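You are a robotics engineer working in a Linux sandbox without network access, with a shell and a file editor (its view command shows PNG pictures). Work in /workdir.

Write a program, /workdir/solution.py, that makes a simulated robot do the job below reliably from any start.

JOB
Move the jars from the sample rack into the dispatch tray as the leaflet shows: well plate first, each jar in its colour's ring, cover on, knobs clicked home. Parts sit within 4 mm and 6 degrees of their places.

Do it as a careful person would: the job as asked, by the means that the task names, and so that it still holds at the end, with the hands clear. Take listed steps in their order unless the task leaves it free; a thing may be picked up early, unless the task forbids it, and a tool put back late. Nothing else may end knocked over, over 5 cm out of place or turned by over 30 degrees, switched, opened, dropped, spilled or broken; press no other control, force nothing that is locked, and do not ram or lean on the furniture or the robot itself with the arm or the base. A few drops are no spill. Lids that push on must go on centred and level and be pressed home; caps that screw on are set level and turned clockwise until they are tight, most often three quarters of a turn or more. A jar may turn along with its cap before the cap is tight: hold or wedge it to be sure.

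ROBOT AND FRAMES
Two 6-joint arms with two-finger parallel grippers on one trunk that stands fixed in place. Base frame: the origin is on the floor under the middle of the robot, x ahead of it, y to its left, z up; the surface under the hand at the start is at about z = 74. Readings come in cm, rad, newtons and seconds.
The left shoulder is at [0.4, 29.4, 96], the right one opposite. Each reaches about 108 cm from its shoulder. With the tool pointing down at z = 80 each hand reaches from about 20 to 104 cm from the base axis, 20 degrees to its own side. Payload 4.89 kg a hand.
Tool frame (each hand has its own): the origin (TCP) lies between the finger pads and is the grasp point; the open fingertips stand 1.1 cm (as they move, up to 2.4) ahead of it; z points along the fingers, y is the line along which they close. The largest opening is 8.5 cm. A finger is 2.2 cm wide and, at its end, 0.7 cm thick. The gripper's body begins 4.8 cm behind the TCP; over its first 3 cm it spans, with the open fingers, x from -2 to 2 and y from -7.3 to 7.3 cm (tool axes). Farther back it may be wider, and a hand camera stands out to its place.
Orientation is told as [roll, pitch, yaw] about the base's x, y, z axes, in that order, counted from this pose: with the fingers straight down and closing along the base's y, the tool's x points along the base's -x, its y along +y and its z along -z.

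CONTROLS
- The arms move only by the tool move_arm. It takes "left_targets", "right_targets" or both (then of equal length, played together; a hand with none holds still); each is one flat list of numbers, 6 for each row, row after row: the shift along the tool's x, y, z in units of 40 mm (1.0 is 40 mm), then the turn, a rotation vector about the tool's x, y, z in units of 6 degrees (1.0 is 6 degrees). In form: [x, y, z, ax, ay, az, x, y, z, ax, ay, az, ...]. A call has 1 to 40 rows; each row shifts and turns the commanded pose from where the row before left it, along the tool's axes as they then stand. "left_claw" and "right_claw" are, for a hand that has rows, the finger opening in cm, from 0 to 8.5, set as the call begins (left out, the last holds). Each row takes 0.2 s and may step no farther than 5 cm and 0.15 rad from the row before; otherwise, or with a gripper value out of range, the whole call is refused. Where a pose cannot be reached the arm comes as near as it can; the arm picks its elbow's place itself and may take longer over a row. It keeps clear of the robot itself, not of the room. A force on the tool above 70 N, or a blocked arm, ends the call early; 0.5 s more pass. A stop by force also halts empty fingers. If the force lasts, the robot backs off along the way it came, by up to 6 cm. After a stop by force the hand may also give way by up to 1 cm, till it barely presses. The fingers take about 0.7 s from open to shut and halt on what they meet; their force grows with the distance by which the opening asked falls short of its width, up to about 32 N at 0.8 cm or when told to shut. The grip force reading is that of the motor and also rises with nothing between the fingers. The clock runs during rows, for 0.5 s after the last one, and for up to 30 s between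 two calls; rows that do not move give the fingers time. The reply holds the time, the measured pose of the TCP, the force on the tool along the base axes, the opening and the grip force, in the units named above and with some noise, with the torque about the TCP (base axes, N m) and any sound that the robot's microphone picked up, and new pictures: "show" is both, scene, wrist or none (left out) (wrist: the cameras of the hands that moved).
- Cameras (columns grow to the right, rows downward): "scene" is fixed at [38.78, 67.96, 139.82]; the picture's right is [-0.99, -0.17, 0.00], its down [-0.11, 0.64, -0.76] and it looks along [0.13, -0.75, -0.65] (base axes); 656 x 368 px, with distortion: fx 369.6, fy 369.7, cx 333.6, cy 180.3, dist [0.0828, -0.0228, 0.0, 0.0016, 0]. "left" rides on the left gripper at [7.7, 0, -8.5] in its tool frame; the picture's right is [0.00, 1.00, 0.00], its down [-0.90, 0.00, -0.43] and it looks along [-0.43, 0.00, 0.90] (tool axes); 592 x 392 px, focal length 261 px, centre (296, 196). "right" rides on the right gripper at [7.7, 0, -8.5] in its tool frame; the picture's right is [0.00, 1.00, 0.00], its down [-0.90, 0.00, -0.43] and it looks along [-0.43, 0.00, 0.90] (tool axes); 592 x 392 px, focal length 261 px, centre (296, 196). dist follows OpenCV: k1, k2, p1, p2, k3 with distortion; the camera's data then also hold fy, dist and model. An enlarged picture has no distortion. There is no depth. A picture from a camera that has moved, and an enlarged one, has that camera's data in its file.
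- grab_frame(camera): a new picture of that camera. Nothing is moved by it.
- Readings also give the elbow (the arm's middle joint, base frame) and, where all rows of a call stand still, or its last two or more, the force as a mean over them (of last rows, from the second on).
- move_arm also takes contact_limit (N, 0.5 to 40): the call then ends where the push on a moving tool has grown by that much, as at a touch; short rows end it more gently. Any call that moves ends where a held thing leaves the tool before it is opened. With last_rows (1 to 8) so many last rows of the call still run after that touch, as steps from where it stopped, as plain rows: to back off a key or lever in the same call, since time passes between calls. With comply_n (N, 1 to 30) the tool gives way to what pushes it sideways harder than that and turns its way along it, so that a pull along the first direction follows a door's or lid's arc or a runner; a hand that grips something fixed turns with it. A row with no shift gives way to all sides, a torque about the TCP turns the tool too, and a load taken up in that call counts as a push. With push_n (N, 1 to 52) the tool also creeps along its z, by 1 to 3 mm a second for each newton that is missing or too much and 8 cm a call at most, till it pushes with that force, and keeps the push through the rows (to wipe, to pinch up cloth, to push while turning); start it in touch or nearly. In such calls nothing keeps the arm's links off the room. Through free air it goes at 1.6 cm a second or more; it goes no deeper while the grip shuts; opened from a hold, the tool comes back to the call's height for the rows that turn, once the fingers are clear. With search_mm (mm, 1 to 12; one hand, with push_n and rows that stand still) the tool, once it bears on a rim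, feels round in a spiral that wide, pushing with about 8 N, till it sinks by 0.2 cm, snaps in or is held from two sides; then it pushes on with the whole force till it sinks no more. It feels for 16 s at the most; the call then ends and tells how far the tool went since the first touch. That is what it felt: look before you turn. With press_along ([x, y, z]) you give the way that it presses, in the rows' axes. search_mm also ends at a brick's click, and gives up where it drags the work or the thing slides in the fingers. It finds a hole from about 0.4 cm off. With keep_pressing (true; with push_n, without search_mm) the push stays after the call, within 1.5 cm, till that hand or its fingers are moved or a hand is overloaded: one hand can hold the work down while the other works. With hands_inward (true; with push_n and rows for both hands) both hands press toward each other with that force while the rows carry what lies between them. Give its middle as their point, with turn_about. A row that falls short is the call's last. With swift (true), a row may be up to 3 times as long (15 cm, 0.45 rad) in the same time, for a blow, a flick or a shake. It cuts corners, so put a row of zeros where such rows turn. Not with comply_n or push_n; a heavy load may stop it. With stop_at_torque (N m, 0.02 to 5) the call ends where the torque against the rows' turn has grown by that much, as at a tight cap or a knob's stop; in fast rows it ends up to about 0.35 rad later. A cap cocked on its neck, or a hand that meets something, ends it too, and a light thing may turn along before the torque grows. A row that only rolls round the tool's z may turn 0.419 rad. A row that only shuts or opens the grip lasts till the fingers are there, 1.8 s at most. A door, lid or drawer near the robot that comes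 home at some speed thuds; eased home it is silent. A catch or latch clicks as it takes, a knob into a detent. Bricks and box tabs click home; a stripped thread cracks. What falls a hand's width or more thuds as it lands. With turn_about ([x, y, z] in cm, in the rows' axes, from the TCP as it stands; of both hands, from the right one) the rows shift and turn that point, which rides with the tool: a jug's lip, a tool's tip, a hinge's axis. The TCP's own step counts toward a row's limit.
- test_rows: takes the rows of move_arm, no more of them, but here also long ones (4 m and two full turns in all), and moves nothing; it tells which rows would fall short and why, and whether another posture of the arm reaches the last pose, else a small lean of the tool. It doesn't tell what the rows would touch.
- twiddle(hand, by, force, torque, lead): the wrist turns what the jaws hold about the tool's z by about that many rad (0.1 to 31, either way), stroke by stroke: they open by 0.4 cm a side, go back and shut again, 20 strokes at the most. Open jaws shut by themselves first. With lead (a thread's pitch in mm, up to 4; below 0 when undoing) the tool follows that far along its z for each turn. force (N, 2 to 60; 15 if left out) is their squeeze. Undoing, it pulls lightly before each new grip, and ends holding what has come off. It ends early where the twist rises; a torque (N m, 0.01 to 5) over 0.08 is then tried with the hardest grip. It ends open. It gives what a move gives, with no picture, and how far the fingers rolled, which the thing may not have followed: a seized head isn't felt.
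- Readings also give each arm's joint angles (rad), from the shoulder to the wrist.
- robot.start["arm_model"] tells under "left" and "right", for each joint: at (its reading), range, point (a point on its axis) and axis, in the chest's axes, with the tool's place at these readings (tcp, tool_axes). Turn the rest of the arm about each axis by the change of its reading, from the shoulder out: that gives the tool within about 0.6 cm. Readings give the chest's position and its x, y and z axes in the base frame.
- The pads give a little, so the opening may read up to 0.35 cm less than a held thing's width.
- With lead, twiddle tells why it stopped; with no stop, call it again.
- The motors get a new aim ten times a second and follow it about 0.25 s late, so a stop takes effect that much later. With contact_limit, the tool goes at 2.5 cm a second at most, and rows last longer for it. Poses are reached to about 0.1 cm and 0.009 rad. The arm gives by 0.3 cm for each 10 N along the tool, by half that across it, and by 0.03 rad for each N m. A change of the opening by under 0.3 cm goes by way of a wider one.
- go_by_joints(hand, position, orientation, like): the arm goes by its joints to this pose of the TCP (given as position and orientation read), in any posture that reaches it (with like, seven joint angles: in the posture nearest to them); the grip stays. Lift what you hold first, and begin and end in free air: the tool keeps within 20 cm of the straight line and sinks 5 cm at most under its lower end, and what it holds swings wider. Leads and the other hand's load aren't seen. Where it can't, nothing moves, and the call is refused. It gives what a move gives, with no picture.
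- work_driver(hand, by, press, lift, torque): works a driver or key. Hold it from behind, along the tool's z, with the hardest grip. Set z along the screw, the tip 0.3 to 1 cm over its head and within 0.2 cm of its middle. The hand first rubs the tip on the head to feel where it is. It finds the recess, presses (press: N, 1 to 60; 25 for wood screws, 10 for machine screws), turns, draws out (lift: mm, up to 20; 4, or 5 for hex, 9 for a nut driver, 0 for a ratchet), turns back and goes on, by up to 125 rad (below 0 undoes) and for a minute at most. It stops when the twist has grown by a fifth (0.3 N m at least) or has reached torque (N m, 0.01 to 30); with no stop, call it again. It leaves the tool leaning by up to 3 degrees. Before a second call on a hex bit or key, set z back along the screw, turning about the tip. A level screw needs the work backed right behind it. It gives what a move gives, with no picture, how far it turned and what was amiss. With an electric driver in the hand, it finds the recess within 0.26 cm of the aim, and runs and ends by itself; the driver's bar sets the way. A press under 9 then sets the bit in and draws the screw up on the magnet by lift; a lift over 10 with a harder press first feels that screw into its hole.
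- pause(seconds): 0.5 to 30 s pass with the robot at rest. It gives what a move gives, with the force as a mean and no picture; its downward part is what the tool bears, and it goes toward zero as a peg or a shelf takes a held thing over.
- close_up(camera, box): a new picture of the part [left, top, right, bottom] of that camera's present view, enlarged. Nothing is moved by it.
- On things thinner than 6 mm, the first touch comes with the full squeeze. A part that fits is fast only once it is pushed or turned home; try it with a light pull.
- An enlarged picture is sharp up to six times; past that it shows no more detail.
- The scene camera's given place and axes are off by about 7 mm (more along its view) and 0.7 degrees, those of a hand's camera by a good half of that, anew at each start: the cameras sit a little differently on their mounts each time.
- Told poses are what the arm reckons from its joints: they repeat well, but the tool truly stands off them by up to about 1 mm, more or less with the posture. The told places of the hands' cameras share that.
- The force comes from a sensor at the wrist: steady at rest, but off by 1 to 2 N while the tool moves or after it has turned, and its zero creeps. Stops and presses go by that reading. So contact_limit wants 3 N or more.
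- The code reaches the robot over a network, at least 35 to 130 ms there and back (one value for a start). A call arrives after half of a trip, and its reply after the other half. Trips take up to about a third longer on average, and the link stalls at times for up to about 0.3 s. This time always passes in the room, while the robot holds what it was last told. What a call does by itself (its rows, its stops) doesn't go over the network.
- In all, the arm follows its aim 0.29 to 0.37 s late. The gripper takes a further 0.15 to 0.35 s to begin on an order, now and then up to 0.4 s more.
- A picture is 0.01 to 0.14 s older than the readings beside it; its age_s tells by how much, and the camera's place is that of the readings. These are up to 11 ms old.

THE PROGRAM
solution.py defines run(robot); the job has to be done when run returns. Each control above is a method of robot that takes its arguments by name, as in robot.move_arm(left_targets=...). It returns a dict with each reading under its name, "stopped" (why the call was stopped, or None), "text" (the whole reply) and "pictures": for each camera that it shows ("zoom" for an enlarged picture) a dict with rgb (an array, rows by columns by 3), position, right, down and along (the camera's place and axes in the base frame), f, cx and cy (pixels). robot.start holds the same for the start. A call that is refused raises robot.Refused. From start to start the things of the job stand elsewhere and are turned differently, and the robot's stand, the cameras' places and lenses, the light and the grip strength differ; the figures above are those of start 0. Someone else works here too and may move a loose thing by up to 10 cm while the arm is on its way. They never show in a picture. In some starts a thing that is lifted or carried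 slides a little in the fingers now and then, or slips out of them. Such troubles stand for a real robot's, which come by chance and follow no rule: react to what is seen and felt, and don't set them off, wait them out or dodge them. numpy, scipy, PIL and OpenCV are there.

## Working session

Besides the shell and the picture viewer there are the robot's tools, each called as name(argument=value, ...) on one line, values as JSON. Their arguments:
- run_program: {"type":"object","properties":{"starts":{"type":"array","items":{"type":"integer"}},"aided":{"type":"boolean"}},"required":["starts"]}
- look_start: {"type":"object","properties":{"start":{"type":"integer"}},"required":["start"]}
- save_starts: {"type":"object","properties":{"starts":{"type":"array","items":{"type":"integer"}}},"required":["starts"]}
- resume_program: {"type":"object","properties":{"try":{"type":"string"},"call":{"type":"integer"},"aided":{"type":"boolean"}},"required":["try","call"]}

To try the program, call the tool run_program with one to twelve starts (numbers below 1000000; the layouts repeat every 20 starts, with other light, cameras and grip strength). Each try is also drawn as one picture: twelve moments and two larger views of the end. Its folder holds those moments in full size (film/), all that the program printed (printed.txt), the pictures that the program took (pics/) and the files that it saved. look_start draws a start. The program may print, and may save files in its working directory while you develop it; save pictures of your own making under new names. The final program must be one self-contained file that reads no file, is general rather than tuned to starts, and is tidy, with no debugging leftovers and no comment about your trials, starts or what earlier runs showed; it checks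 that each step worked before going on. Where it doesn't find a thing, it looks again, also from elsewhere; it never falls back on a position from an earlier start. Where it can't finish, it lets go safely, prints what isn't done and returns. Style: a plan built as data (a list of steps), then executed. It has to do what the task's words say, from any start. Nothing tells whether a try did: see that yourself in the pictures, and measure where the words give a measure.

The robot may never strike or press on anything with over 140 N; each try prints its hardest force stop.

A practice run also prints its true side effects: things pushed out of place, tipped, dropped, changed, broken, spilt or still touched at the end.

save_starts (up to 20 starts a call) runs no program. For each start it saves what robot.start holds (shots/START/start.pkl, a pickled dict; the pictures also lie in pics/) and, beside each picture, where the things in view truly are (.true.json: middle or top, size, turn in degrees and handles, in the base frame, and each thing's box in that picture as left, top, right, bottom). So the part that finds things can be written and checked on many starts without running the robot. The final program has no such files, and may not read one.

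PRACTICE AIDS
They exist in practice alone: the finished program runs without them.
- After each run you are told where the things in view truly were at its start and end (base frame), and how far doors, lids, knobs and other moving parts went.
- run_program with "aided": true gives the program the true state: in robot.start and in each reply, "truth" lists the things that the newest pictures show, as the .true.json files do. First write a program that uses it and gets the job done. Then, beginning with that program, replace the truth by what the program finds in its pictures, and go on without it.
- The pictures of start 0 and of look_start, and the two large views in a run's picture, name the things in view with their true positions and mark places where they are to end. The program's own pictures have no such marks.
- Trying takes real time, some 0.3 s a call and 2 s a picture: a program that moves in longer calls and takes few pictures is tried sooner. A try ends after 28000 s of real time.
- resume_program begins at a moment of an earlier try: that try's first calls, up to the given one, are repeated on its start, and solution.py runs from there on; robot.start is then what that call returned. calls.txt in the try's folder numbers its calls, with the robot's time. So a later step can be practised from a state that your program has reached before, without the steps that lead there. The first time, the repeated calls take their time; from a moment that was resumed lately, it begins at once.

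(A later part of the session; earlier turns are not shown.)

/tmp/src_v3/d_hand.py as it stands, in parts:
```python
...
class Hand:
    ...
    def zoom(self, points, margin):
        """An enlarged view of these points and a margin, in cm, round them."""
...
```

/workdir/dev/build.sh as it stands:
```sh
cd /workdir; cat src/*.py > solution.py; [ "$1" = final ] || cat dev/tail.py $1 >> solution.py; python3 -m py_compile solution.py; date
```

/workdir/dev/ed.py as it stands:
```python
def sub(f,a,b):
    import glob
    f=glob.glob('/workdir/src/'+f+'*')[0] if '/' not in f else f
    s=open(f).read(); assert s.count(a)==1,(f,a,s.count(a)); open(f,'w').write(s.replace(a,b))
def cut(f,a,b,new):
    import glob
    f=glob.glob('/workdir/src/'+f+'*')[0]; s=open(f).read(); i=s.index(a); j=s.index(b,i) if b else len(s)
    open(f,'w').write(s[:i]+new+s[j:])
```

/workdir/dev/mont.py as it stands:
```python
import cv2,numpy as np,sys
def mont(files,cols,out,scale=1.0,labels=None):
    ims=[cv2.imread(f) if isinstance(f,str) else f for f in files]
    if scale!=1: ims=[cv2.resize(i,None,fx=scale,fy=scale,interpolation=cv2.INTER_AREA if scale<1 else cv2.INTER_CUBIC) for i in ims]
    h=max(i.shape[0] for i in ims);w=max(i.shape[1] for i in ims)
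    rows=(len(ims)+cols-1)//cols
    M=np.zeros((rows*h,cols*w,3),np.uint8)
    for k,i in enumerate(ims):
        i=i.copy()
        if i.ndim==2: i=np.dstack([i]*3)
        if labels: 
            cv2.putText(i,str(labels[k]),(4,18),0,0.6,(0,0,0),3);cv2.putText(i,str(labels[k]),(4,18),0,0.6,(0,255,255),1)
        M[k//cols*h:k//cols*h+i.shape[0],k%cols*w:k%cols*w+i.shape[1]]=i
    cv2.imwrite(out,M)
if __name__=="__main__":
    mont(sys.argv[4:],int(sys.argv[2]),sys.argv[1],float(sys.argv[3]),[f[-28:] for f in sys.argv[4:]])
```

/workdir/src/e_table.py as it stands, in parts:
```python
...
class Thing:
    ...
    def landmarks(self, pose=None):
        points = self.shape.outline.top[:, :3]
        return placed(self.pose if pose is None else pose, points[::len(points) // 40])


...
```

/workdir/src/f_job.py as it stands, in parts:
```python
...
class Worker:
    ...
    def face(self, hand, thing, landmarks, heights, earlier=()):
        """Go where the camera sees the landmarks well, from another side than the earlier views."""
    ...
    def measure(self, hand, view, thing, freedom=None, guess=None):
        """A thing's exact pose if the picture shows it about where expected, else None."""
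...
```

```bash
cd /workdir && cat src/f_job.py
```

```text
# ---------------------------------------------------------------- getting about and looking

SURVEY_HEIGHT = 34.0
SURVEY_TURNS = (0.0, 1.2, -1.2)
SURVEY_PLACES = {"left": [(40, 28), (62, 30), (76, 20), (58, 2), (36, 0)],
                 "right": [(38, -16), (60, -14), (81, -15)]}
PICTURE_AIMS = np.array([(0.5, 0.36), (0.5, 0.2), (0.3, 0.28), (0.7, 0.28), (0.5, 0.48)])
PICTURE_TILTS = (0, -0.35, 0.3)
CALIBRATION_STATIONS = [(12, 26, 0), (0, 26, 0), (0, 9.5, 0), (0, 9.5, np.pi), (0, 26, np.pi)]


def crowding(room):
    """A cost that grows as obstacles come near."""
    return np.exp(-np.clip(room, -3, 20) / 0.7).sum(1)


def headroom(balls):
    """For each pose's balls, their height over the table."""
    return (balls[..., 2] - balls[..., 3]).min(1)


class Worker:
    """Both hands at the table: moving among the things, and finding them."""

    def __init__(self, robot):
        self.table = Table()
        self.left, self.right = self.hands = Hand(robot, "left"), Hand(robot, "right")
        self.overviews = {}  # each hand's latest pictures of its side of the table

    def other(self, hand):
        return self.right if hand is self.left else self.left

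    def nearest(self, thing):
        """The hand that is best placed to look for a thing."""
        return min((hand for hand in self.hands if hand.calibrated),
                   key=lambda hand: max(hand.distance(thing.pose), 62) + 8 * hand.parked)

    def effort(self, hand, poses):
        """A cost for going to each pose and standing there; infinite if it is out of reach."""
        now, then = hand.posture(hand.aim[None]), hand.posture(poses)
        cost = (0.1 * np.abs(then.spin - now.spin) + 0.04 * np.abs(then.spin)
                + 0.3 * length(poses[:, :3, 2] - hand.aim[:3, 2]) + 0.5 * ramp(then.slack, 3, 0)
                + 1.5 * length(poses[:, :2, 2]))
        for end in hand.dead_ends:
            near = length(poses[:, :2, 3] - end[:2, 3]) < 10
            cost += 3 * near * (poses[:, :3, 0] @ end[:3, 0] > 0.8)
        return np.where(then.slack > 0, cost, np.inf)

    def route(self, hand, goal):
        """Up, across and down to the goal, as low as clears everything; None if nothing does."""
        def along(way):
            return np.concatenate([way[:1], *(hand.line(*leg, 1.5) for leg in zip(way, way[1:]))])

        def room(way, floor=0.0):
            poses = along(way)
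            balls = hand.balls(poses, hand.width, with_load=True)
            gaps = np.minimum(self.table.room(balls, [hand.held]).min(1), headroom(balls) - floor)
            return np.where(hand.posture(poses).slack > -0.6, gaps, -np.inf)

        def ways_up(pose):
            yield 0, [pose]
            for rise, back in ((3, 0), (7, 0), (12, 0), (20, 0), (30, 0), (7, 15), (14, 25)):
                way = [pose, raised(pose, rise)]
                if back:
                    way.append(frame(back * hand.inward(pose) + 6 * UP) @ way[-1])
                gaps = room(way)
                if gaps.min() > min(gaps[0] - 0.3, 0.2) or gaps[0] < 0.2 < gaps[-1]:
                    yield rise + 2 * back, way[1:]

        def across(start, end):
            poses = along([start, end])
            if hand.posture(poses).slack.min() > 0:
                return []
            middle = poses[len(poses) // 2]
            return [frame(-8 * hand.inward(middle)) @ middle]  # round the shoulder

        best, most = None, 0.3
        unseen = POST_TOP * any(thing.lost for thing in self.table.things)  # it may be anywhere
        for (_, out), (_, back) in sorted(product(ways_up(hand.aim), ways_up(goal)),
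                                          key=lambda pair: pair[0][0] + pair[1][0]):
            bend = across(out[-1], back[-1])
            gap = room([out[-1], *bend, back[-1]], unseen).min()
            if gap > most:
                best, most = [*out, *bend, *back[::-1], goal], gap
            if gap > 1.5:
                break
        return best

    def go(self, hand, goal):
        way = self.route(hand, goal)
        if way is None:
            raise Trouble(f"the {hand.side} hand has no clear way")
        hand.move(*way)

    def park(self, hand):
        if not hand.parked:
            self.go(hand, hand.rest)

    def travel(self, hand, goal):
        self.park(self.other(hand))
        self.go(hand, goal)

    def viewpoints(self, hand, thing, landmarks, heights, earlier):
        """Clear poses that aim the camera at landmarks, best first, and the share each shows."""
        middle = landmarks.mean(0)
        aims = hand.lens.rays(hand.lens.size * PICTURE_AIMS)
        poses, costs = [], []
        for turn, tilt, aim, height in product(range(12), PICTURE_TILTS, range(len(aims)), heights):
            yaw = heading(hand.aim @ FINGERS_DOWN) + turn * np.pi / 6
            tool = frame(yaw=yaw, pitch=tilt) @ FINGERS_DOWN
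            camera = tool @ CAMERA_MOUNT
            ray = camera[:3, :3] @ aims[aim]
            tool[:3, 3] = middle + ray * height / ray[2] - camera[:3, 3]
            novelty = min((length(unit(middle - view.eye) - ray) for view in earlier), default=0)
            poses.append(tool)
            costs.append(0.03 * aim + 0.01 * height - 2.5 * novelty)
        poses = np.array(poses)
        costs = costs + self.effort(hand, poses)
        for index in np.argsort(costs)[:np.isfinite(costs).sum()]:
            balls = hand.balls(poses[index, None], hand.width, with_load=True)
            if self.table.room(balls, [hand.held]).min() > 3 and balls[..., 2].min() > 8:
                screens = self.table.screens(hand, thing, poses[index])
                yield poses[index], hand.sight(poses[index]).shows(landmarks, screens).mean()

    def face(self, hand, thing, landmarks, heights, earlier=()):
        """Go where the camera sees the landmarks well, from another side than the earlier views."""
        best, most = None, 0.3
        for pose, shown in self.viewpoints(hand, thing, landmarks, heights, earlier):
            if shown > most + 0.03:
                best, most = pose, shown
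            if most > 0.85:
                break
        if best is None:
            raise Trouble(f"the {hand.side} hand cannot get a view of the {thing.name}")
        self.travel(hand, best)

    def look_at(self, hand, thing, heights=(24, 32), earlier=()):
        self.face(hand, thing, thing.landmarks(), heights, earlier)
        return hand.look()

    def overview(self, hand, turn=0.0):
        """Pictures of a hand's side of the table, from above everything on it."""
        views = []
        for place in SURVEY_PLACES[hand.side]:
            self.travel(hand, frame((*place, SURVEY_HEIGHT), turn) @ FINGERS_DOWN)
            views.append(hand.look())
        self.overviews[hand] = views
        return views

    def survey(self, hands, wanted, turns=SURVEY_TURNS):
        """Look over the table, from other sides too, till the wanted things are found."""
        for turn in turns:
            views = [view for hand in hands for view in self.overview(hand, turn)]
            loose = [thing for thing in self.table.things
                     if thing in wanted or not thing.packed
                     and thing not in (self.table.leaflet, self.left.held, self.right.held)]
            found = self.table.take_stock(views, loose)
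            self.table.carve_cloth(sum(self.overviews.values(), []), afresh=True)
            wanted = [thing for thing in wanted if thing not in found]
            if not wanted:
                return views
        raise Trouble("not found: " + ", ".join(thing.name for thing in wanted))

    def find(self, hand, thing):
        """Look for a thing round its last place, and failing that all over the table."""
        thing.lost = True
        if thing.pose is not None:
            thing.pose, views = level(thing.pose), []
            for heights in [(30,)] if thing in self.table.small else [(40, 32)] * 3:
                views.append(self.look_at(hand, thing, heights, views))
                screens = self.table.screens(hand, thing, views[-1].tool)
                if self.table.take_stock(views[-1:], [thing], screens):
                    return
        helpers = [self.other(hand)] * (self.other(hand).calibrated and not hand.held)
        thing.fallen = bool(thing.shape.grip)
        self.survey([hand, *helpers], [thing], SURVEY_TURNS[:1] if thing.fallen else SURVEY_TURNS)
        thing.fallen = False

    def places_of(self, thing):
        """Spots where a small thing's colour shows: round its last place, then anywhere."""
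        if thing.pose is not None:
            hand, views = self.nearest(thing), []
            for _ in range(3):
                self.face(hand, thing, at_height(thing.pose[None, :2, 3], 4), (30,), views)
                views.append(hand.look())
            yield from self.table.blobs(views, thing)
        views = [view for hand in self.hands if hand.calibrated for view in self.overview(hand)]
        yield from self.table.blobs(views, thing)

    def find_fallen(self, thing):
        """Find a small thing whichever way it lies, by looking at it closely from several sides."""
        margin = 1 + 2 * thing.shape.solids[0].half[2]
        for spot in self.places_of(thing):
            thing.pose = frame(spot)
            hand, views = self.nearest(thing), []
            for _ in range(4):
                self.face(hand, thing, spot[None] + UP, (20, 27), views)
                views.append(hand.zoom(spot[None], margin))
            pose, share = attitude(views, thing.shape, spot)
            if share > 0.72 and self.table.vacant(thing, pose):
                return self.table.put(thing, pose)
        raise Trouble(f"not found: {thing.name}")

    def find_leaning(self, thing):
        """Find a flat part that may have come to rest on other things."""
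        hand, views = self.nearest(thing), []
        thing.pose = level(thing.pose)
        for _ in range(4):
            views.append(self.look_at(hand, thing, (38, 32), views))
            result = leaning_fit(views[-1], thing.shape)
            if result and result.support > 0.72 and result.shown > 0.7:
                return self.table.put(thing, result.pose)
        self.find(hand, thing)

    def measure(self, hand, view, thing, freedom=None, guess=None):
        """A thing's exact pose if the picture shows it about where expected, else None."""
        shape, screens = thing.shape, self.table.screens(hand, thing, view.tool)
        freedom = freedom_of(shape) if freedom is None else freedom
        result = best_fit(view, shape, thing.pose if guess is None else guess, freedom, screens)
        if result.support < 0.7 or result.doubt((0, 0, 0)) > 0.1:
            return None
        if colour_match(view, shape, result.pose, screens) < shape.certainty:
            return None
        return result.pose

    def calibration_poses(self, hand):
        """Poses over the plate: a half turn apart, both near and far, and one to the side."""
        plate, offers = self.table.plate, []
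        roomward = hand.inward(plate.pose) * (1 if hand.distance(plate.pose) > 55 else -1)
        for shift, yaw in product((0, 4, 8, 12, 16), np.radians(range(0, 360, 15))):
            pivot = plate.pose[:3, 3] + shift * roomward
            poses = np.array([frame(pivot + aside * roomward + height * UP, yaw + turn)
                              for aside, height, turn in CALIBRATION_STATIONS]) @ FINGERS_DOWN
            posture, room = hand.posture(poses), self.table.room(hand.balls(poses, hand.width), [])
            if posture.slack.min() > 0.5 and room.min() > 2:
                shown = min(hand.sight(pose).shows(plate.landmarks()).mean() for pose in poses)
                turning = np.abs(np.diff([*hand.posture(hand.aim[None]).spin, *posture.spin])).sum()
                offers.append((shown - 0.01 * shift - 0.02 * turning, poses))
        if not offers:
            raise Trouble(f"the {hand.side} hand cannot get views of the well plate")
        return max(offers, key=lambda offer: offer[0])[1]

    def calibrate(self, hand):
        """Learn from the plate's rings how the camera sits on its mount."""
        plate, shots = self.table.plate, []
        rings = at_height(np.array([*WELLS.values()]), PLATE_TOP)
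        for pose in self.calibration_poses(hand):
            self.travel(hand, pose)
            view = hand.zoom(plate.landmarks(), 2.0)
            result = fit(view, PLATE, plate.pose, freedom_of(PLATE, 1, 0.05), 0.35)
            for guess in search(view, PLATE, base=plate.pose[2, 3]) if result.support < 0.9 else []:
                result = fit(view, PLATE, guess, freedom_of(PLATE, 1, 0.05), 0.35)
            if result.support < 0.75 or result.shown < 0.4:
                plate.lost = True
                raise Trouble("the well plate is no longer where it was")
            centres = placed(result.pose, rings)
            shots.append((view, view.pixels(centres), view.shows(centres)))

        def misfit(unknown):
            centres = placed(plate.pose @ frame((*unknown[6:8], 0), unknown[8]), rings)
            errors = []
            for view, pixels, shown in shots:
                sight = Sight(view.lens, view.tool @ CAMERA_MOUNT @ motion(unknown), None, None)
                errors.append((sight.pixels(centres) - pixels)[shown] * sight.pixel_size(centres))
            return np.concatenate(errors).ravel()

        solution = least_squares(misfit, np.zeros(9), x_scale="jac")
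        if solution.fun.std() > 0.06:
            plate.lost = True
            raise Trouble(f"the {hand.side} camera's views of the well plate disagree")
        hand.mount_error, hand.calibrated = motion(solution.x), True
        plate.pose = plate.pose @ frame((*solution.x[6:8], 0), solution.x[8])
```

```bash
cd /workdir && cat src/g_job.py src/h_plan.py; cat dev/tail.py
```

```text
# ---------------------------------------------------------------- taking and placing

DETOUR = 6.0  # the cost of setting a thing down and taking it anew
STEEPEST = np.radians([-38, 54])  # that the hand can lean, either way, to set a thing down


def grasp_at(grip, yaw, tilt):
    """The tool's pose in the frame of the part that it holds."""
    corner = grip.depth * np.cos(tilt) + 1.1 * abs(np.sin(tilt))
    pads = frame((0, 0, max(grip.height, corner + 0.25)), yaw, tilt)
    return pads @ FINGERS_DOWN @ frame((0, 0, grip.depth - fingertip(grip.width)))


def resting(shape, hold):
    """The table's pose in the tool's frame once a held part is down, as upright as may be."""
    tilt = np.arctan2(hold[0, 2], -hold[2, 2])
    ground = motion(np.r_[0, 0, 0, (tilt - np.clip(tilt, *STEEPEST)) * hold[1, :3]])
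    return hold @ ground @ frame(UP * (shape.solids[0].points() @ ground[:3, 2]).min())


class Seat(NamedTuple):
    """Where a thing is to end: at an offset from the tray, or from the plate in it."""
    base: Thing
    offset: tuple
    entry: float  # the height over it at which the thing begins to go in

    @property
    def pose(self):
        return self.base.pose @ frame(self.offset)


class Handler(Worker):
    """Taking things up and putting them in their places."""

    def best_of(self, hand, poses, opening, without, costs=0.0):
        """The roomiest and easiest of these poses to come down to, and its cost."""
        costs = costs + self.effort(hand, poses)
        costs[hand.posture(raised(poses, 9)).slack < 0] = np.inf
        if apart(hand.aim, poses[0]) < 7:  # once there, turn only for a clear gain
            costs += [not close(hand.aim, pose, np.inf, 0.15) for pose in poses]
        usable = np.isfinite(costs)
        if not usable.any():
            return poses[0], np.inf
        there, above = (hand.balls(raised(poses[usable], rise), opening) for rise in (0, 4))
        room = np.minimum(self.table.room(there, without), self.table.room(above, without))
        clear = (room.min(1) > 0.05) & (headroom(there) > 0)
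        costs[usable] += np.where(clear, 2 * crowding(room), np.inf)
        return poses[costs.argmin()], costs.min()

    def grasp_for(self, hand, thing):
        grip = thing.shape.grip
        poses = [thing.pose @ grasp_at(grip, yaw, tilt) for tilt in grip.tilts for yaw in grip.yaws]
        without = [thing]
        if thing is self.table.plate and apart(thing.pose, self.table.tray.pose) < 5:
            without.append(self.table.tray)  # the fingers reach into it
        return self.best_of(hand, np.array(poses), grip.opening, without)

    def rescue_for(self, hand, thing):
        """A grasp of a small thing that lies anyhow, from as near to its top as may be."""
        grip, tilted = thing.shape.grip, lean(thing.pose)
        grip = grip if tilted < 2.3 else grip._replace(height=0.6)
        poses, costs = [], []
        for slope, side, share in product(grip.tilts, (-1, 1), (1, 0.5, -0.25)):
            tilt, depth = wrapped(side * (tilted + slope)), grip.depth
            if np.sin(tilted) > 0.4:
                depth = (grip.width / 2 - 0.25 - 1.1 * abs(np.sin(slope))) / np.cos(slope)
            grasp = grasp_at(grip._replace(depth=share * depth), 0, tilt)
            for pose in thing.pose @ motion(np.outer(grip.yaws, np.r_[0, 0, 0, UP])) @ grasp:
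                if pose[2, 2] < -0.75 and abs(pose[2, 1]) < 0.3:
                    poses.append(pose)
                    costs.append(5 * abs(tilt - np.clip(tilt, *STEEPEST)) + 3 * abs(pose[2, 1])
                                 + 2 * (1 - share) ** 2)
        return self.best_of(hand, np.array(poses), grip.opening, [thing], np.array(costs))

    def delivery_for(self, hand, thing, hold, seat):
        yaws = np.arange(0, 2 * np.pi - 0.01, thing.shape.period or np.radians(5))
        poses = np.array([seat @ frame(yaw=yaw) @ inverse(hold) for yaw in yaws])
        beneath = [self.table.tray] * (thing not in self.table.jars.values())
        return self.best_of(hand, poses, thing.shape.grip.opening, [thing, *beneath])

    def approach(self, hand, thing):
        """Go over a thing and see exactly where it is; gives the pose in which to grasp it."""
        table, grip = self.table, thing.shape.grip
        for _ in range(5):
            if thing.lost:
                self.find(hand, thing)
            planned, cost = self.grasp_for(hand, thing)
            if cost == np.inf:
                break
            rise = max(grip.depth + 3, 9.5 - planned[2, 3])
            self.travel(hand, raised(planned, rise))
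            view = hand.look()
            if thing in table.small:
                thing.lost = True
                nearby = [other for other in table.small if other.pose is not None
                          and not other.packed and apart(other.pose, thing.pose) < 18]
                table.take_stock([view], sorted(nearby, key=lambda other: other is not thing))
                pose = None if thing.lost else self.measure(
                    hand, hand.zoom(thing.landmarks(), 1.0), thing, freedom_of(thing.shape, 0.5))
            else:
                freedom = None if thing.pose[2, 3] == 0 else freedom_of(thing.shape, 0.5, 0.05)
                pose = self.measure(hand, view, thing, freedom)
            if pose is None:
                thing.lost = True
                continue
            table.put(thing, pose)
            table.carve_cloth([view])
            grasp, cost = self.grasp_for(hand, thing)
            if cost < np.inf and close(planned, grasp, 2, 0.3):
                poised = frame((grip.depth + 1) * pose[:3, 2]) @ grasp
                hand.move(raised(grasp, rise), poised, stride=2)
                return grasp
        thing.fallen = True
        raise Trouble(f"the {thing.name} could not be approached")

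    def pick(self, hand, thing):
        hand.set_opening(thing.shape.grip.opening)
        if hand.feel_to(self.approach(hand, thing)) > 0.4:
            raise Trouble(f"the fingers met something above the {thing.name}")
        view = self.close_view(hand, thing, thing.pose)
        result = fit(view, thing.shape, thing.pose, freedom_of(thing.shape, 0.2), 0.3)
        if result.support < 0.65 or not close(result.pose, thing.pose, 0.5, 0.1):
            thing.lost = True
            raise Trouble(f"the {thing.name} is no longer between the fingers")
        thing.pose = result.pose
        self.lift(hand, thing)

    def lift(self, hand, thing):
        grip = thing.shape.grip
        hand.set_opening(grip.width - 1.2)
        if not -0.6 < hand.width - grip.width < 0.3:
            raise Trouble(f"the fingers did not close on the {thing.name}")
        hand.held, hand.hold, thing.packed = thing, inverse(hand.pose) @ thing.pose, False
        hand.hold[1, 3], hand.snapped = 0, False
        hand.move(raised(hand.aim, 2.5), stride=1)

    def close_view(self, hand, thing, pose):
        return hand.zoom(thing.landmarks(pose), 1.4) if thing in self.table.small else hand.look()

    def check_grip(self, hand):
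        """See how the held thing sits in the fingers now."""
        thing, guess = hand.held, hand.pose @ hand.hold
        view = self.close_view(hand, thing, guess)
        posts = self.table.tray.solids()[1:]
        result = best_fit(view, thing.shape, guess, freedom_of(thing.shape, 1, 0.1), posts)
        if result.support < (0.4 if close(result.pose, guess, 0.25, 0.05) else 0.65):
            raise Trouble(f"the {thing.name} is not seen in the fingers")
        hand.hold = inverse(view.tool) @ result.pose

    def let_go(self, hand):
        thing = hand.held
        pose = hand.pose @ hand.hold
        self.table.put(thing, level(pose, pose[2, 3]))
        hand.held = None
        hand.set_opening(thing.shape.grip.opening)
        hand.move(raised(hand.aim, 5), stride=1.5)

    def set_down(self, hand):
        """Put the held thing on a free place or, with no way to one, on what lies beneath it."""
        table, thing = self.table, hand.held
        spots = table.bare_spots(thing, hand.pose) if thing in table.small else table.berths(thing)
        for spot in spots:
            goal, cost = self.delivery_for(hand, thing, resting(thing.shape, hand.hold), spot)
            limit = np.inf if spot is spots[-1] else DETOUR
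            if cost < limit and self.route(hand, raised(goal, 3)):
                self.travel(hand, raised(goal, 3))
                break
        else:
            goal, thing.fallen = raised(hand.aim, -(hand.aim @ hand.hold)[2, 3]), True
        hand.feel_to(raised(goal, -0.4), 4)
        self.let_go(hand)

    def handiest(self, choose, thing):
        """The hand that can best take a thing, with its grasp and cost as choose() gives them."""
        offers = [(hand, *choose(hand, thing)) for hand in self.hands if hand.calibrated]
        return min(offers, key=lambda offer: offer[2] + 1.5 * offer[0].parked)

    def make_room(self, thing):
        """Set aside the nearest small thing that crowds this one; tells whether there was any."""
        middle = thing.solids()[0].pose
        others = [other for other in self.table.small
                  if other is not thing and not (other.lost or other.fallen)
                  and not (other.packed and self.table.cover.packed)
                  and apart(other.pose, middle) < 9]
        for other in sorted(others, key=lambda other: apart(other.pose, middle)):
            hand, _, cost = self.handiest(self.grasp_for, other)
            if cost < np.inf:
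                self.pick(hand, other)
                self.set_down(hand)
                return True
        return False

    def stand_up(self, thing):
        """Take a small thing from where it has fallen and put it on the table, more upright."""
        hand, grasp, cost = self.handiest(self.rescue_for, thing)
        if cost > DETOUR and self.make_room(thing):
            return
        if cost == np.inf:
            raise Trouble(f"neither hand can get at the fallen {thing.name}")
        hand.set_opening(thing.shape.grip.opening)
        self.travel(hand, raised(grasp, 4.5))
        if hand.feel_to(grasp, 4) > 0.8:
            raise Trouble(f"the fingers met something above the {thing.name}")
        self.lift(hand, thing)
        self.set_down(hand)

    def retrieve(self, thing):
        """Find a thing that has fallen, and see to it that it can be taken in the usual way."""
        for _ in range(5):
            thing.lost = True
            if thing in self.table.small:
                self.find_fallen(thing)
            else:
                self.find_leaning(thing)
            if thing not in self.table.small or standing(thing.pose):
                thing.fallen = False
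                return
            self.stand_up(thing)
        raise Trouble(f"the {thing.name} could not be stood up")

    def fetch(self, thing, seat):
        """Take a thing in a hand that can bring it to its seat, by way of the table if need be."""
        def cost(hand):
            grasp, taking = self.grasp_for(hand, thing)
            placing = self.delivery_for(hand, thing, inverse(grasp) @ thing.pose, seat.pose)[1]
            return taking + min(placing, DETOUR) + 0.4 * hand.parked

        hands = [hand for hand in self.hands if hand.calibrated]
        for _ in range(3):
            if thing.fallen:
                self.retrieve(thing)
            elif thing.lost:
                self.find(self.nearest(thing), thing)
            hand = min(hands, key=cost)
            self.pick(hand, thing)
            if self.delivery_for(hand, thing, hand.hold, seat.pose)[1] < DETOUR:
                return hand
            self.set_down(hand)
        raise Trouble(f"neither hand can bring the {thing.name} to its place")

    def locate_tray(self, hand, earlier=()):
        """Measure the tray's pose, and that of the plate in it, from where they show well."""
        tray, plate, views = self.table.tray, self.table.plate, list(earlier)
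        for _ in range(3):
            if tray.lost:
                self.find(hand, tray)
            views.append(self.look_at(hand, tray, earlier=views))
            pose = self.measure(hand, views[-1], tray)
            if pose is not None:
                self.table.put(tray, pose)
                pose = self.measure(hand, views[-1], plate) if plate.packed else None
                plate.pose = plate.pose if pose is None else pose
                return views[-1]
            tray.lost = True
        raise Trouble("the dispatch tray could not be measured")

    def tray_in_place(self, hand, view, part):
        """Tell whether the tray, or the plate in it, is still where it was, and refine its pose."""
        screens = self.table.screens(hand, part, view.tool)
        result = fit(view, part.shape, part.pose, [0.05, 0.05, 0, 0, 0, 0.004], 0.3, screens)
        if result.support > 0.7:
            part.pose = result.pose
        return result.support > 0.7

    def line_up(self, hand, seat):
        """Bring the held thing over its seat; gives the tool's pose with it seated."""
        def goal():
            pose, cost = self.delivery_for(hand, thing, hand.hold, seat.pose)
            if cost == np.inf:
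                raise Trouble(f"the {hand.side} hand cannot bring the {thing.name} to its place")
            return pose

        thing, rise = hand.held, POST_TOP + 2 - seat.pose[2, 3]
        aside = frame((-5 * (thing is self.table.plate), 0, 0))  # to see past the plate
        for attempt in range(4):
            planned = goal()
            self.travel(hand, raised(planned, rise) @ aside)
            if not self.tray_in_place(hand, hand.look(), seat.base) and attempt < 2:
                self.locate_tray(hand)
                continue
            self.check_grip(hand)
            if close(planned, goal(), 1.5, 0.3):
                return goal()
        raise Trouble(f"the {thing.name} could not be lined up")

    def is_home(self, hand, seat):
        """Whether the held thing has snapped into its seat or is seen to be right down in it."""
        if not hand.snapped:
            self.check_grip(hand)
        return hand.snapped or (hand.pose @ hand.hold)[2, 3] - seat.pose[2, 3] < 0.28

    def insert(self, thing, seat):
        """Take a thing and let it down into its seat."""
        hand = self.fetch(thing, seat)
        goal = self.line_up(hand, seat)
        hand.move(raised(goal, hand.pose[2, 3] - goal[2, 3]), stride=2)
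        short = hand.feel_to(raised(goal, -0.3), 6)
        if short > seat.entry + 1:
            raise Trouble(f"the {thing.name} met something above its place")
        if short > 0.45 or not self.is_home(hand, seat):
            hand.press(8, search=4)
            if not self.is_home(hand, seat):
                raise Trouble(f"the {thing.name} did not go home")
        if thing in self.table.knobs:
            hand.click_home()
            thing.packed = True
        self.let_go(hand)
        if thing is self.table.cover:
            self.table.tray.shape = CLOSED_TRAY
        if not thing.packed:
            self.confirm(hand, thing, seat,
                         hand.look() if thing in self.table.small else self.locate_tray(hand))

    def confirm(self, hand, thing, seat, view):
        """Make sure, from other sides too if need be, that a thing is in its seat."""
        views = [view]
        for attempt in range(3):
            if attempt:
                views.append(self.locate_tray(hand, views))
            pose = self.measure(hand, views[-1], thing, guess=seat.pose)
            if (pose is not None and self.tray_in_place(hand, views[-1], seat.base)
                    and apart(pose, seat.pose) < 0.35):
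                thing.pose, thing.packed = pose, True
                return
        thing.packed, thing.fallen = False, True
        raise Trouble(f"the {thing.name} is not seen in its place")


# ---------------------------------------------------------------- the steps

class Job(Handler):
    """The steps of the packing; each raises Trouble unless it sees that it has worked."""

    def get_ready(self):
        table, hand = self.table, self.left
        for each in self.hands:
            each.move(raised(each.aim, max(SURVEY_HEIGHT - each.aim[2, 3], 0)))
        self.survey([hand], [table.leaflet, table.tray, table.plate])
        self.calibrate(hand)
        views = [hand.develop(view.picture, view.fingers) for view in self.overviews[hand]]
        self.overviews[hand] = views
        table.take_stock(views, [thing for thing in table.things if thing is not table.plate])

    def seat_plate(self):
        self.locate_tray(self.left)
        self.table.tray.shape = TRAY
        seat = Seat(self.table.tray, (0, 0, TRAY_FLOOR), POST_TOP - TRAY_FLOOR)
        self.insert(self.table.plate, seat)

    def find_the_rest(self):
        if not self.right.calibrated:
            self.calibrate(self.right)
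        if self.right not in self.overviews:
            self.survey([self.right], [thing for thing in self.table.small if thing.lost])
        for thing in self.table.small:
            if thing.lost:
                self.retrieve(thing)

    def well(self, colour):
        return Seat(self.table.plate, (*WELLS[colour], 0), PLATE_TOP)

    def seat_jar(self, colour):
        self.insert(self.table.jars[colour], self.well(colour))

    def check_jars(self):
        for colour, jar in self.table.jars.items():
            if not jar.packed:
                self.seat_jar(colour)
        view = self.locate_tray(self.left)
        for colour, jar in self.table.jars.items():
            self.confirm(self.left, jar, self.well(colour), view)

    def seat_cover(self):
        self.table.tray.shape = TRAY
        self.locate_tray(self.left)
        seat = Seat(self.table.tray, (0, 0, POST_SHOULDER), POST_TOP - POST_SHOULDER)
        self.insert(self.table.cover, seat)

    def seat_knob(self, end):
        height, knobs = POST_SHOULDER + COVER_SHEET, self.table.knobs
        seat = Seat(self.table.tray, (end * POST_X, 0, height), POST_TOP - height)
        if not any(knob.packed and apart(knob.pose, seat.pose) < 2 for knob in knobs):
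            self.insert(next(knob for knob in knobs if not knob.packed), seat)

    def check_knobs(self):
        hand, views, unseen = self.nearest(self.table.tray), [], self.table.knobs
        for _ in range(3):
            views.append(self.locate_tray(hand, views))
            unseen = [knob for knob in unseen if colour_match(views[-1], KNOB, knob.pose) < 0.7]
            if not unseen:
                return
        raise Trouble("a knob is not seen on its post")

    def free_hands(self):
        for hand in self.hands:
            if hand.held:
                self.set_down(hand)

    def stand_clear(self):
        for hand in self.hands:
            self.park(hand)


# ---------------------------------------------------------------- the plan

class Step(NamedTuple):
    title: str
    action: Callable
    arguments: tuple = ()


PLAN = [
    Step("find the tray and the well plate", Job.get_ready),
    Step("set the well plate into the tray", Job.seat_plate),
    Step("find the jars and the knobs", Job.find_the_rest),
    *[Step(f"set the {colour} jar into its ring", Job.seat_jar, (colour,)) for colour in WELLS],
    Step("see every jar in its ring", Job.check_jars),
    Step("put the cover on", Job.seat_cover),
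    Step("click the first knob home", Job.seat_knob, (-1,)),
    Step("click the second knob home", Job.seat_knob, (1,)),
    Step("see both knobs on their posts", Job.check_knobs),
    Step("take the hands away", Job.stand_clear),
]
ATTEMPTS = 8


def carry_out(step, job):
    """Try a step, with empty hands each time, till it works; tells whether it did."""
    for _ in range(ATTEMPTS):
        try:
            job.free_hands()
            step.action(job, *step.arguments)
            return True
        except Exception as trouble:  # whatever it is, the hands must still let go safely
            print(f"While trying to {step.title}: {trouble}.")
    return False


def run(robot):
    job, undone = Job(robot), list(PLAN)
    while undone and carry_out(undone[0], job):
        undone.pop(0)
    if undone and carry_out(undone[-1], job):
        undone.pop()
    if undone:
        print("Not done: " + "; ".join(step.title for step in undone) + ".")
    else:
        print("The tray is packed.")


# ---- debugging tail (development only)
import pickle as _pk, time as _time, traceback as _tb, functools as _ft
np.set_printoptions(precision=3, suppress=True, linewidth=200)
_run = run
_LOG = open("log.txt", "w")
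def _p(*a):
    _LOG.write(" ".join(str(x) for x in a) + "\n"); _LOG.flush()
_print = print
def print(*a):
    if "Trouble" not in _tb.format_exc() and "NoneType: None" not in _tb.format_exc(): _p(_tb.format_exc()); _print("UNEXPECTED")
    _p("PRINT", *a); _print(*[str(x)[:110] for x in a])
def _ps(T):
    if T is None: return None
    if T[2, 2] < -0.2: T = T @ FINGERS_DOWN
    return "[%.2f %.2f %.2f | r%.1f p%.1f y%.1f]" % (*T[:3, 3], *Rotation.from_matrix(T[:3, :3]).as_euler("xyz", degrees=True))
def _fmt(x):
    if isinstance(x, Hand): return x.side
    if isinstance(x, Thing): return x.name
    if isinstance(x, Fit): return "Fit(%s sup %.2f shown %.2f doubt %.3f)" % (_ps(x.pose), x.support, x.shown, x.doubt((0, 0, 0)))
    if isinstance(x, np.ndarray) and x.shape == (4, 4): return _ps(x)
    if isinstance(x, (float, np.floating)): return "%.2f" % x
    if isinstance(x, View): return "view#%s" % x.picture.get("n")
    if isinstance(x, (Shape, Solid, Job, Table, Seat)) or callable(x): return ""
    if isinstance(x, (list, tuple)): return "(" + ",".join(s for s in map(_fmt, x) if s) + ")"
    return str(x)[:80]
_depth = [0]
def _trace(cls, name, both=False):
    if not hasattr(cls, name): return
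    f = getattr(cls, name)
    def g(*a, **k):
        if both: _p("  " * _depth[0] + ">", name, _fmt(a))
        _depth[0] += 1
        try:
            r = f(*a, **k)
        except Trouble as e:
            _depth[0] -= 1; _p("  " * _depth[0] + "!", name, e); raise
        _depth[0] -= 1
        if not both or r is not None: _p("  " * _depth[0] + "<", name, "" if both else _fmt(a), "->", _fmt(r))
        if name == "calibrate": _p("   mount", step_between(np.eye(4), a[1].mount_error), _ps(a[0].table.plate.pose))
        if name == "check_grip": _p("   hold", a[1].hold[:3, 3], a[1].hold[:3, 2], "width", a[1].width)
        if name == "take_stock":
            for t in r: _p("      ", t.name, _ps(t.pose), _R.err(t))
        return r
    setattr(cls, name, g)
for _n in "survey find calibrate pick check_grip locate_tray line_up let_go fetch insert look_at set_down stand_up retrieve find_fallen find_leaning lower press_home verify seated approach confirm shortfall".split(): _trace(Job, _n, True)
for _n in "grasp_for rescue_for".split(): _trace(Job, _n)
_trace(Table, "take_stock", True)
_fit = fit
def fit(*a, **k):
    r = _fit(*a, **k)
    if _tb.extract_stack()[-2].name not in ("sightings", "<genexpr>"): _p("  " * _depth[0] + "  fit", _fmt(a[0]), _fmt(r), "moved", step_between(a[2], r.pose))
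    return r
_best = best_fit
def best_fit(*a, **k):
    r = _best(*a, **k)
    _p("  " * _depth[0] + "  bestfit", _fmt(a[0]), _fmt(r), "moved", step_between(a[2], r.pose))
    return r
_att = attitude
def attitude(*a):
    r = _att(*a); _p("  " * _depth[0] + "  attitude", _fmt(a[0]), a[2], "-> middle", placed(r[0], a[1].solids[0].pose[:3, 3]), "axis", r[0][:3, 2], "lean %.0f share %.2f" % (np.degrees(lean(r[0])), r[1])); return r
def _state(job):
    return dict(things=[(t.pose, t.lost, t.packed) for t in job.table.things], hands=[dict({k: v for k, v in vars(h).items() if k not in ("robot", "held", "lens")}, held=h.held and job.table.things.index(h.held)) for h in job.hands])
def _resume(robot, folder, call):
    rec = _pk.load(open("/workdir/runs/%s/rec.pkl" % folder, "rb"))
    robot.start = dict(robot.start, pictures=rec["start"]["pictures"], arm_model=rec["start"]["arm_model"]); robot.n = call
    job = Job(robot); st = rec["states"][call]
    for t, x in zip(job.table.things, st["things"]): t.pose, t.lost, t.packed = x
    for h, x in zip(job.hands, st["hands"]):
        vars(h).update(x); h.held = None if x["held"] is None else job.table.things[x["held"]]
    job.table.cloth = rec["cloth"]
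    for t in job.table.things:
        if not t.lost: job.table.put(t, t.pose)
    return job
class _Robot:
    def __init__(s, robot):
        s.r = robot; s.start = robot.start; s.Refused = robot.Refused; s.truth = robot.start.get("truth"); s.n = 0; s.pics = []; s.job = None; s.states = {}
    def err(s, t):
        if not s.truth: return ""
        key = t.name.split()[0]
        c = [np.r_[x["centre"][:2], x["foot_top_z"][0] - 74] - t.pose[:3, 3] for x in s.truth if key in x["name"] and "foot_top_z" in x]
        return "truth-est %s" % min(c, key=length) if c else ""
    def __getattr__(s, name):
        def call(**k):
            s.states[s.n] = _state(s.job)
            r = getattr(s.r, name)(**k); s.n += 1
            side = "left" if "left_targets" in k or k.get("camera") == "left" else "right"
            if name == "move_arm":
                extra = [l for l in r["text"].split("\n") if not l.startswith(("left_", "right_", "chest", "time_s", "left joints", "right joints", "stopped in"))]
                _p("  " * _depth[0] + "  #%d t%.1f" % (s.n, r["time_s"]), side, len(k[side + "_targets"]) // 6, {a: b for a, b in k.items() if "targets" not in a and "along" not in a} or "", r[side + "_position"], r[side + "_orientation"], "F", r[side + "_force"], "w", r[side + "_gripper_width"], r[side + "_gripper_force"], "STOP " + r["stopped"].split(";")[0] if r["stopped"] else "", extra or "")
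            if r.get("truth"):
                old = s.truth; s.truth = r["truth"]
                for x in s.truth:
                    if not any(x["name"] == y["name"] and length(np.subtract(x["centre"], y["centre"])) < 0.05 and x.get("tilt") == y.get("tilt") for y in old):
                        rel = ""
                        if name == "move_arm":
                            T = frame(r[side + "_position"], *r[side + "_orientation"][::-1]) @ FINGERS_DOWN
                            rel = placed(inverse(T), x["centre"]).round(2)
                        _p("  " * _depth[0] + "      TRUE", x["name"], x["centre"], "yaw", x.get("yaw"), "tilt", x.get("tilt"), "in tool", rel)
            for p in r["pictures"].values():
                p["n"] = s.n
                h = getattr(s.job, side)
                s.pics.append(dict({a: b for a, b in p.items() if a != "rgb"}, png=cv2.imencode(".png", p["rgb"], [cv2.IMWRITE_PNG_COMPRESSION, 1])[1], side=side, kind=name, truth=s.truth, width=h.width, held=h.held and h.held.name, hold=h.hold,
                                   things=[(t.name, t.pose, t.lost, t.packed) for t in s.job.table.things], by=[f.name for f in _tb.extract_stack() if f.name != "g"][-7:-1]))
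            return r
        return call
_carry = carry_out
def carry_out(step, job):
    _p("==", step.title); return _carry(step, job)
_init = Job.__init__
def _init2(s, robot):
    _R.job = s; _init(s, robot)
Job.__init__ = _init2
def run(robot):
    global _R
    _R = _Robot(robot)
    try:
        _run(_R)
    except Exception:
        _p(_tb.format_exc()); _print(_tb.format_exc()[-900:])
    finally:
        _pk.dump(dict(pics=_R.pics, states={**_R.states, _R.n: _state(_R.job)}, start=_R.start, cloth=_R.job.table.cloth, cal={h.side: (h.mount_error, 74.0) for h in _R.job.hands}), open("rec.pkl", "wb"))
        import resource; _print("cpu %.0f s, %d pictures, %d MB" % (_time.process_time(), len(_R.pics), resource.getrusage(resource.RUSAGE_SELF).ru_maxrss / 1024))
```

```bash
cd /workdir/dev && python3 - <<'E'
from ed import sub
sub('g_', '''        """Make sure, from other sides too if need be, that a thing is in its seat."""
''', '''        """Make sure, from close by and other sides if need be, that a thing is in its seat."""
''')
sub('g_', '''            pose = self.measure(hand, views[-1], thing, guess=seat.pose)
            if (pose is not None and''', '''            pose = self.measure(hand, views[-1], thing, guess=seat.pose)
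            if pose is None and thing in self.table.small:
                self.face(hand, thing, thing.landmarks(seat.pose), (17, 22), views)
                enlarged = hand.zoom(thing.landmarks(seat.pose), 1.0)
                pose = self.measure(hand, enlarged, thing, guess=seat.pose)
            if (pose is not None and''')
E
cd /workdir; awk 'length>100' src/*.py; bash dev/build.sh dev/x7.py; ls dev; ls runs | tail -8; df -h /workdir | tail -1
```

```text
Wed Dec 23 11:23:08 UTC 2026
base.py
build.sh
d1.py
d2.py
d3.py
d4.py
d5.py
d6.py
d7.py
ed.py
k1.py
k2.py
k3.py
k4.py
k5.py
lf.py
lg.sh
lib.py
m0.npy
m1.py
m2.py
m3.py
m4.py
mem.py
mont.py
pv.py
r1.py
r2.py
r3.py
r4.py
r5.py
r6.py
r7.py
rows.pkl
st.py
t1.py
t2.py
tail.py
v0.py
x1.py
x2.py
x3.py
x4.py
x5.py
x6.py
x7.py
034_start117
034_start122
034_start123
035_start109
035_start110
035_start117
035_start122
035_start123
/dev/vda        252G  6.8G   75G   9% /
```

```bash
cd /workdir; cat dev/lf.py; cat dev/lib.py; cat dev/pv.py
```

```text
from pv import *
import os
for run in sorted(os.listdir('../runs')):
    if run[:3] not in ('025','030','031','032'): continue
    names=[os.path.basename(f)[:-4] for f in sorted(glob.glob(f'../runs/{run}/pics/*_left.png'))][1:6]
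    vs=[mkview(pic(run,n)) for n in names]; T=Table()
    ss=[(s,colour_match(v,LEAFLET,s.pose)) for v in vs for s in T.sightings(v,T.leaflet)]
    if not ss: print(run,'NONE'); continue
    b=max(ss,key=lambda s:s[0].merit)[0]
    print(run[-3:],b.pose[:2,3].round(),round(np.degrees(heading(b.pose))),'best',[round(float(c),2) for s,c in ss if apart(s.pose,b.pose)<2.4],'others',[(round(float(c),2),round(apart(s.pose,b.pose))) for s,c in ss if apart(s.pose,b.pose)>=2.4])
import sys,glob,json,pickle,time
sys.path.insert(0,'/workdir/dev')
from mont import mont
import types
S=types.ModuleType('S');sys.modules['S']=S
exec(compile(''.join(open(f).read() for f in sorted(glob.glob('/workdir/src/*.py'))),'sol','exec'),S.__dict__)
from S import *
np.set_printoptions(precision=3,suppress=True,linewidth=160)
def mkview(pic,m=np.zeros(6),opening=8.5,white=None,table=74.):
    told=raised(camera_pose(pic),-table)
    return View(pic,told@motion(m),told@inverse(CAMERA_MOUNT),finger_balls(opening),white)
def truth_poses(things):
    out={}
    for t in things:
        n=t['name']
        if 'yaw' not in t: continue
        T=frame((*t['centre'][:2],t['foot_top_z'][0]-74),np.radians(t['yaw']))
        k={'dispatch tray':'tray','well plate':'plate','jar cover':'cover','sample rack':'rack','leaflet':'leaflet','press knob':'knob'}.get(n,n.split()[0])
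        if k=='leaflet': T=T@frame((0,-9.65,0))
        out.setdefault(k,[]).append(T)
    return out
def bgr(v): return (v.rgb*v.white).clip(0,255).astype(np.uint8)[...,::-1].copy()
def load_rec(path):
    r=pickle.load(open(path+'/rec.pkl','rb'))
    for p in r['pics']: p['rgb']=cv2.imdecode(p['png'],cv2.IMREAD_COLOR)
    return r
def draw_fit(v,shape,pose,img=None,col=(0,0,255),scale=1):
    img=bgr(v) if img is None else img
    if scale!=1 and img.shape[1]==v.lens.size[0]: img=cv2.resize(img,None,fx=scale,fy=scale,interpolation=cv2.INTER_CUBIC)
    pts=silhouette(v,shape.outline,pose)[0] if shape.outline else placed(pose,np.concatenate([at_height(p.points,p.height) for p in shape.patches]))
    for x,y in (v.pixels(pts)+0.5)*scale-0.5:
        if 0<=x<img.shape[1]-1 and 0<=y<img.shape[0]-1: img[int(round(y)),int(round(x))]=col
    return img
class FakeRobot:
    def __init__(s,start): s.start=start
def job_at(rec,call=None):
    job=Job(FakeRobot(rec['start'])); st=rec['states'][call or max(rec['states'])]
    for t,x in zip(job.table.things,st['things']): t.pose,t.lost,t.packed=x
    for h,x in zip(job.hands,st['hands']):
        vars(h).update(x); h.held=None if x['held'] is None else job.table.things[x['held']]
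    job.table.cloth=rec['cloth']; return job
def view_of(rec,n):
    p=[p for p in rec['pics'] if p['n']==n][0]
    white=None
    if p['kind']=='close_up': white=rec['states'][n]['hands'][p['side']=='right']['white']
    return mkview(p,step_between(np.eye(4),rec['cal'][p['side']][0]),p['width'],white)
def show_fit(v,shape,pose,scale=2,win=0.3):
    img=cv2.resize(bgr(v),None,fx=scale,fy=scale,interpolation=cv2.INTER_CUBIC)
    pts,ac=silhouette(v,shape.outline,pose); sh=v.shows(pts)
    tol=max(1.2*v.pixel_size(pts),0.05)
    off,st=edge_offsets(v,pts,ac,shape.outline.contrast,max(win,2.2*tol))
    for (x,y),o,s,k in zip((v.pixels(pts)+0.5)*scale-0.5,off,st,sh):
        if k: cv2.circle(img,(int(round(x)),int(round(y))),1,(0,255,0) if abs(o)<tol and s>0.12 else (0,0,255) if s>0.12 else (255,0,0),-1)
    return img,off,st,sh
from lib import *
def pic(run,name):
    d=json.load(open(f'/workdir/runs/{run}/pics/{name}.json')); d['rgb']=cv2.imread(f'/workdir/runs/{run}/pics/{name}.png')[...,::-1].copy(); return d
def shares(view,shape,pose,solids=()):
    out={}
    for patch in shape.patches:
        points = placed(pose, at_height(patch.points, patch.height))
        shown = view.shows(points, shape.screens(pose, solids))
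        if shown.mean() > 0.25:
            out[patch.colour]=round(float(view.sample(view.likeness(patch.colour), points[None, shown]).mean()),2)
    return out
```

run_program(starts=[117,122], aided=true)

```text
start 117: the program ran to its end; ended at 530 s after 288 calls; force stops 0; side effects: none; picture: runs/036_start117/film.png
truly, at the start (base frame, cm): dispatch tray middle [52.5, 20.1, 77.6], turned -92.0 degrees; well plate middle [53.4, 43.3, 74.7], turned -176.0 degrees; red powder jar middle [39.5, -9.1, 76.6], turned 128.0 degrees; orange powder jar middle [63.3, -5.6, 77.0], turned -111.0 degrees; yellow powder jar middle [80.5, -12.8, 76.6], turned -40.0 degrees; green powder jar middle [34.5, 8.5, 76.6], turned -106.0 degrees; blue powder jar middle [67.6, -14.9, 76.6], turned 173.0 degrees; purple powder jar middle [31.6, -1.0, 76.6], turned 131.0 degrees; pink powder jar middle [57.8, -5.9, 77.0], turned -134.0 degrees; black powder jar middle [52.0, -0.7, 77.0], turned -65.0 degrees; jar cover middle [68.0, 18.9, 75.3], turned -93.0 degrees; press knob middle [40.2, -0.7, 74.9], turned 32.0 degrees; press knob middle [39.4, 25.0, 74.9], turned 59.0 degrees; teal t-shirt middle [56.9, -28.6, 78.6], its own corners (two of the hem, then the upper outer ends) [[66.7, -32.9, 74.2], [63.5, -31.0, 74.1], [66.6, -24.6, 77.1], [66.5, -26.0, 74.4]], the middle of its top edge [51.0, -26.4, 81.9], 12% lying open; sample rack middle [60.4, -3.0, 74.8], turned 3.0 degrees; leaflet middle [85.2, 16.3, 87.3], turned -88.0 degrees
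truly, at the end (base frame, cm): dispatch tray middle [52.5, 20.0, 77.6], turned -92.0 degrees; well plate middle [52.5, 20.0, 75.4], turned -92.0 degrees; red powder jar middle [55.4, 27.7, 77.3], turned -144.0 degrees; orange powder jar middle [55.3, 22.4, 77.3], turned -43.0 degrees; yellow powder jar middle [55.0, 17.3, 77.3], turned 4.0 degrees; green powder jar middle [54.9, 12.2, 77.3], turned -118.0 degrees; blue powder jar middle [50.0, 27.9, 77.3], turned 121.0 degrees; purple powder jar middle [49.9, 22.6, 77.3], turned 179.0 degrees; pink powder jar middle [49.7, 17.4, 77.3], turned -116.0 degrees; black powder jar middle [49.5, 12.2, 77.3], turned -52.0 degrees; jar cover middle [52.5, 20.0, 81.2], turned -92.0 degrees; press knob middle [52.1, 8.1, 81.2], turned 46.0 degrees; press knob middle [52.9, 31.9, 81.2], turned 71.0 degrees; teal t-shirt middle [56.9, -28.6, 78.6], its own corners (two of the hem, then the upper outer ends) [[66.7, -32.9, 74.2], [63.5, -31.0, 74.1], [66.6, -24.6, 77.1], [66.5, -26.0, 74.4]], the middle of its top edge [51.0, -26.4, 81.9], 12% lying open
light mag
While trying to set the well plate into the tray: the well plate has left the fingers.
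The tray is packed.
cpu 72 s, 111 pictures, 283 MB

start 122: the program ran to its end; ended at 142 s after 55 calls; force stops 0; side effects: none; picture: runs/036_start122/film.png
truly, at the start (base frame, cm): dispatch tray middle [52.7, 20.6, 77.6], turned 177.0 degrees; well plate middle [76.9, 38.6, 74.7], turned 3.0 degrees; red powder jar middle [63.2, -13.8, 76.6], turned -33.0 degrees; orange powder jar middle [74.1, 11.0, 76.6], turned -41.0 degrees; yellow powder jar middle [84.8, -7.2, 77.0], turned 1.0 degrees; green powder jar middle [103.3, -13.3, 76.6], turned 141.0 degrees; blue powder jar middle [47.7, -11.9, 76.6], turned 156.0 degrees; purple powder jar middle [79.3, -7.2, 77.0], turned -22.0 degrees; pink powder jar middle [73.8, -12.7, 77.0], turned -137.0 degrees; black powder jar middle [92.4, -14.4, 76.6], turned 136.0 degrees; jar cover middle [83.9, 12.9, 75.3], turned -87.0 degrees; press knob middle [63.9, 10.0, 74.9], turned -91.0 degrees; press knob middle [54.2, -7.2, 74.9], turned 48.0 degrees; teal t-shirt middle [71.9, -33.6, 78.6], its own corners (two of the hem, then the upper outer ends) [[81.7, -37.9, 74.2], [78.5, -36.0, 74.1], [81.5, -29.6, 77.1], [81.5, -31.1, 74.4]], the middle of its top edge [66.0, -31.5, 81.9], 12% lying open; sample rack middle [76.5, -10.0, 74.8], turned 0.0 degrees
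truly, at the end (base frame, cm): dispatch tray middle [52.7, 20.6, 77.6], turned 177.0 degrees; well plate middle [76.9, 38.6, 74.7], turned 3.0 degrees; red powder jar middle [63.2, -13.8, 76.6], turned -33.0 degrees; orange powder jar middle [74.1, 11.0, 76.6], turned -41.0 degrees; yellow powder jar middle [84.8, -7.2, 77.0], turned 1.0 degrees; green powder jar middle [103.3, -13.3, 76.6], turned 141.0 degrees; blue powder jar middle [47.7, -11.9, 76.6], turned 156.0 degrees; purple powder jar middle [79.3, -7.2, 77.0], turned -22.0 degrees; pink powder jar middle [73.8, -12.7, 77.0], turned -137.0 degrees; black powder jar middle [92.4, -14.4, 76.6], turned 136.0 degrees; jar cover middle [83.9, 12.9, 75.3], turned -87.0 degrees; press knob middle [63.9, 10.0, 74.9], turned -91.0 degrees; press knob middle [54.2, -7.2, 74.9], turned 48.0 degrees
light green
While trying to set the well plate into the tray: the well plate could not be approached.
While trying to set the well plate into the tray: the well plate could not be approached.
While trying to set the well plate into the tray: the well plate could not be approached.
While trying to set the well plate into the tray: the well plate could not be approached.
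While trying to set the well plate into the tray: the well plate could not be approached.
While trying to set the well plate into the tray: the well plate could not be approached.
While trying to set the well plate into the tray: the well plate could not be approached.
While trying to set the well plate into the tray: the well plate could not be approached.
Not done: set the well plate into the tray; find the jars and the knobs; set the red jar into its ring; set th
cpu 55 s, 25 pictures, 227 MB
```

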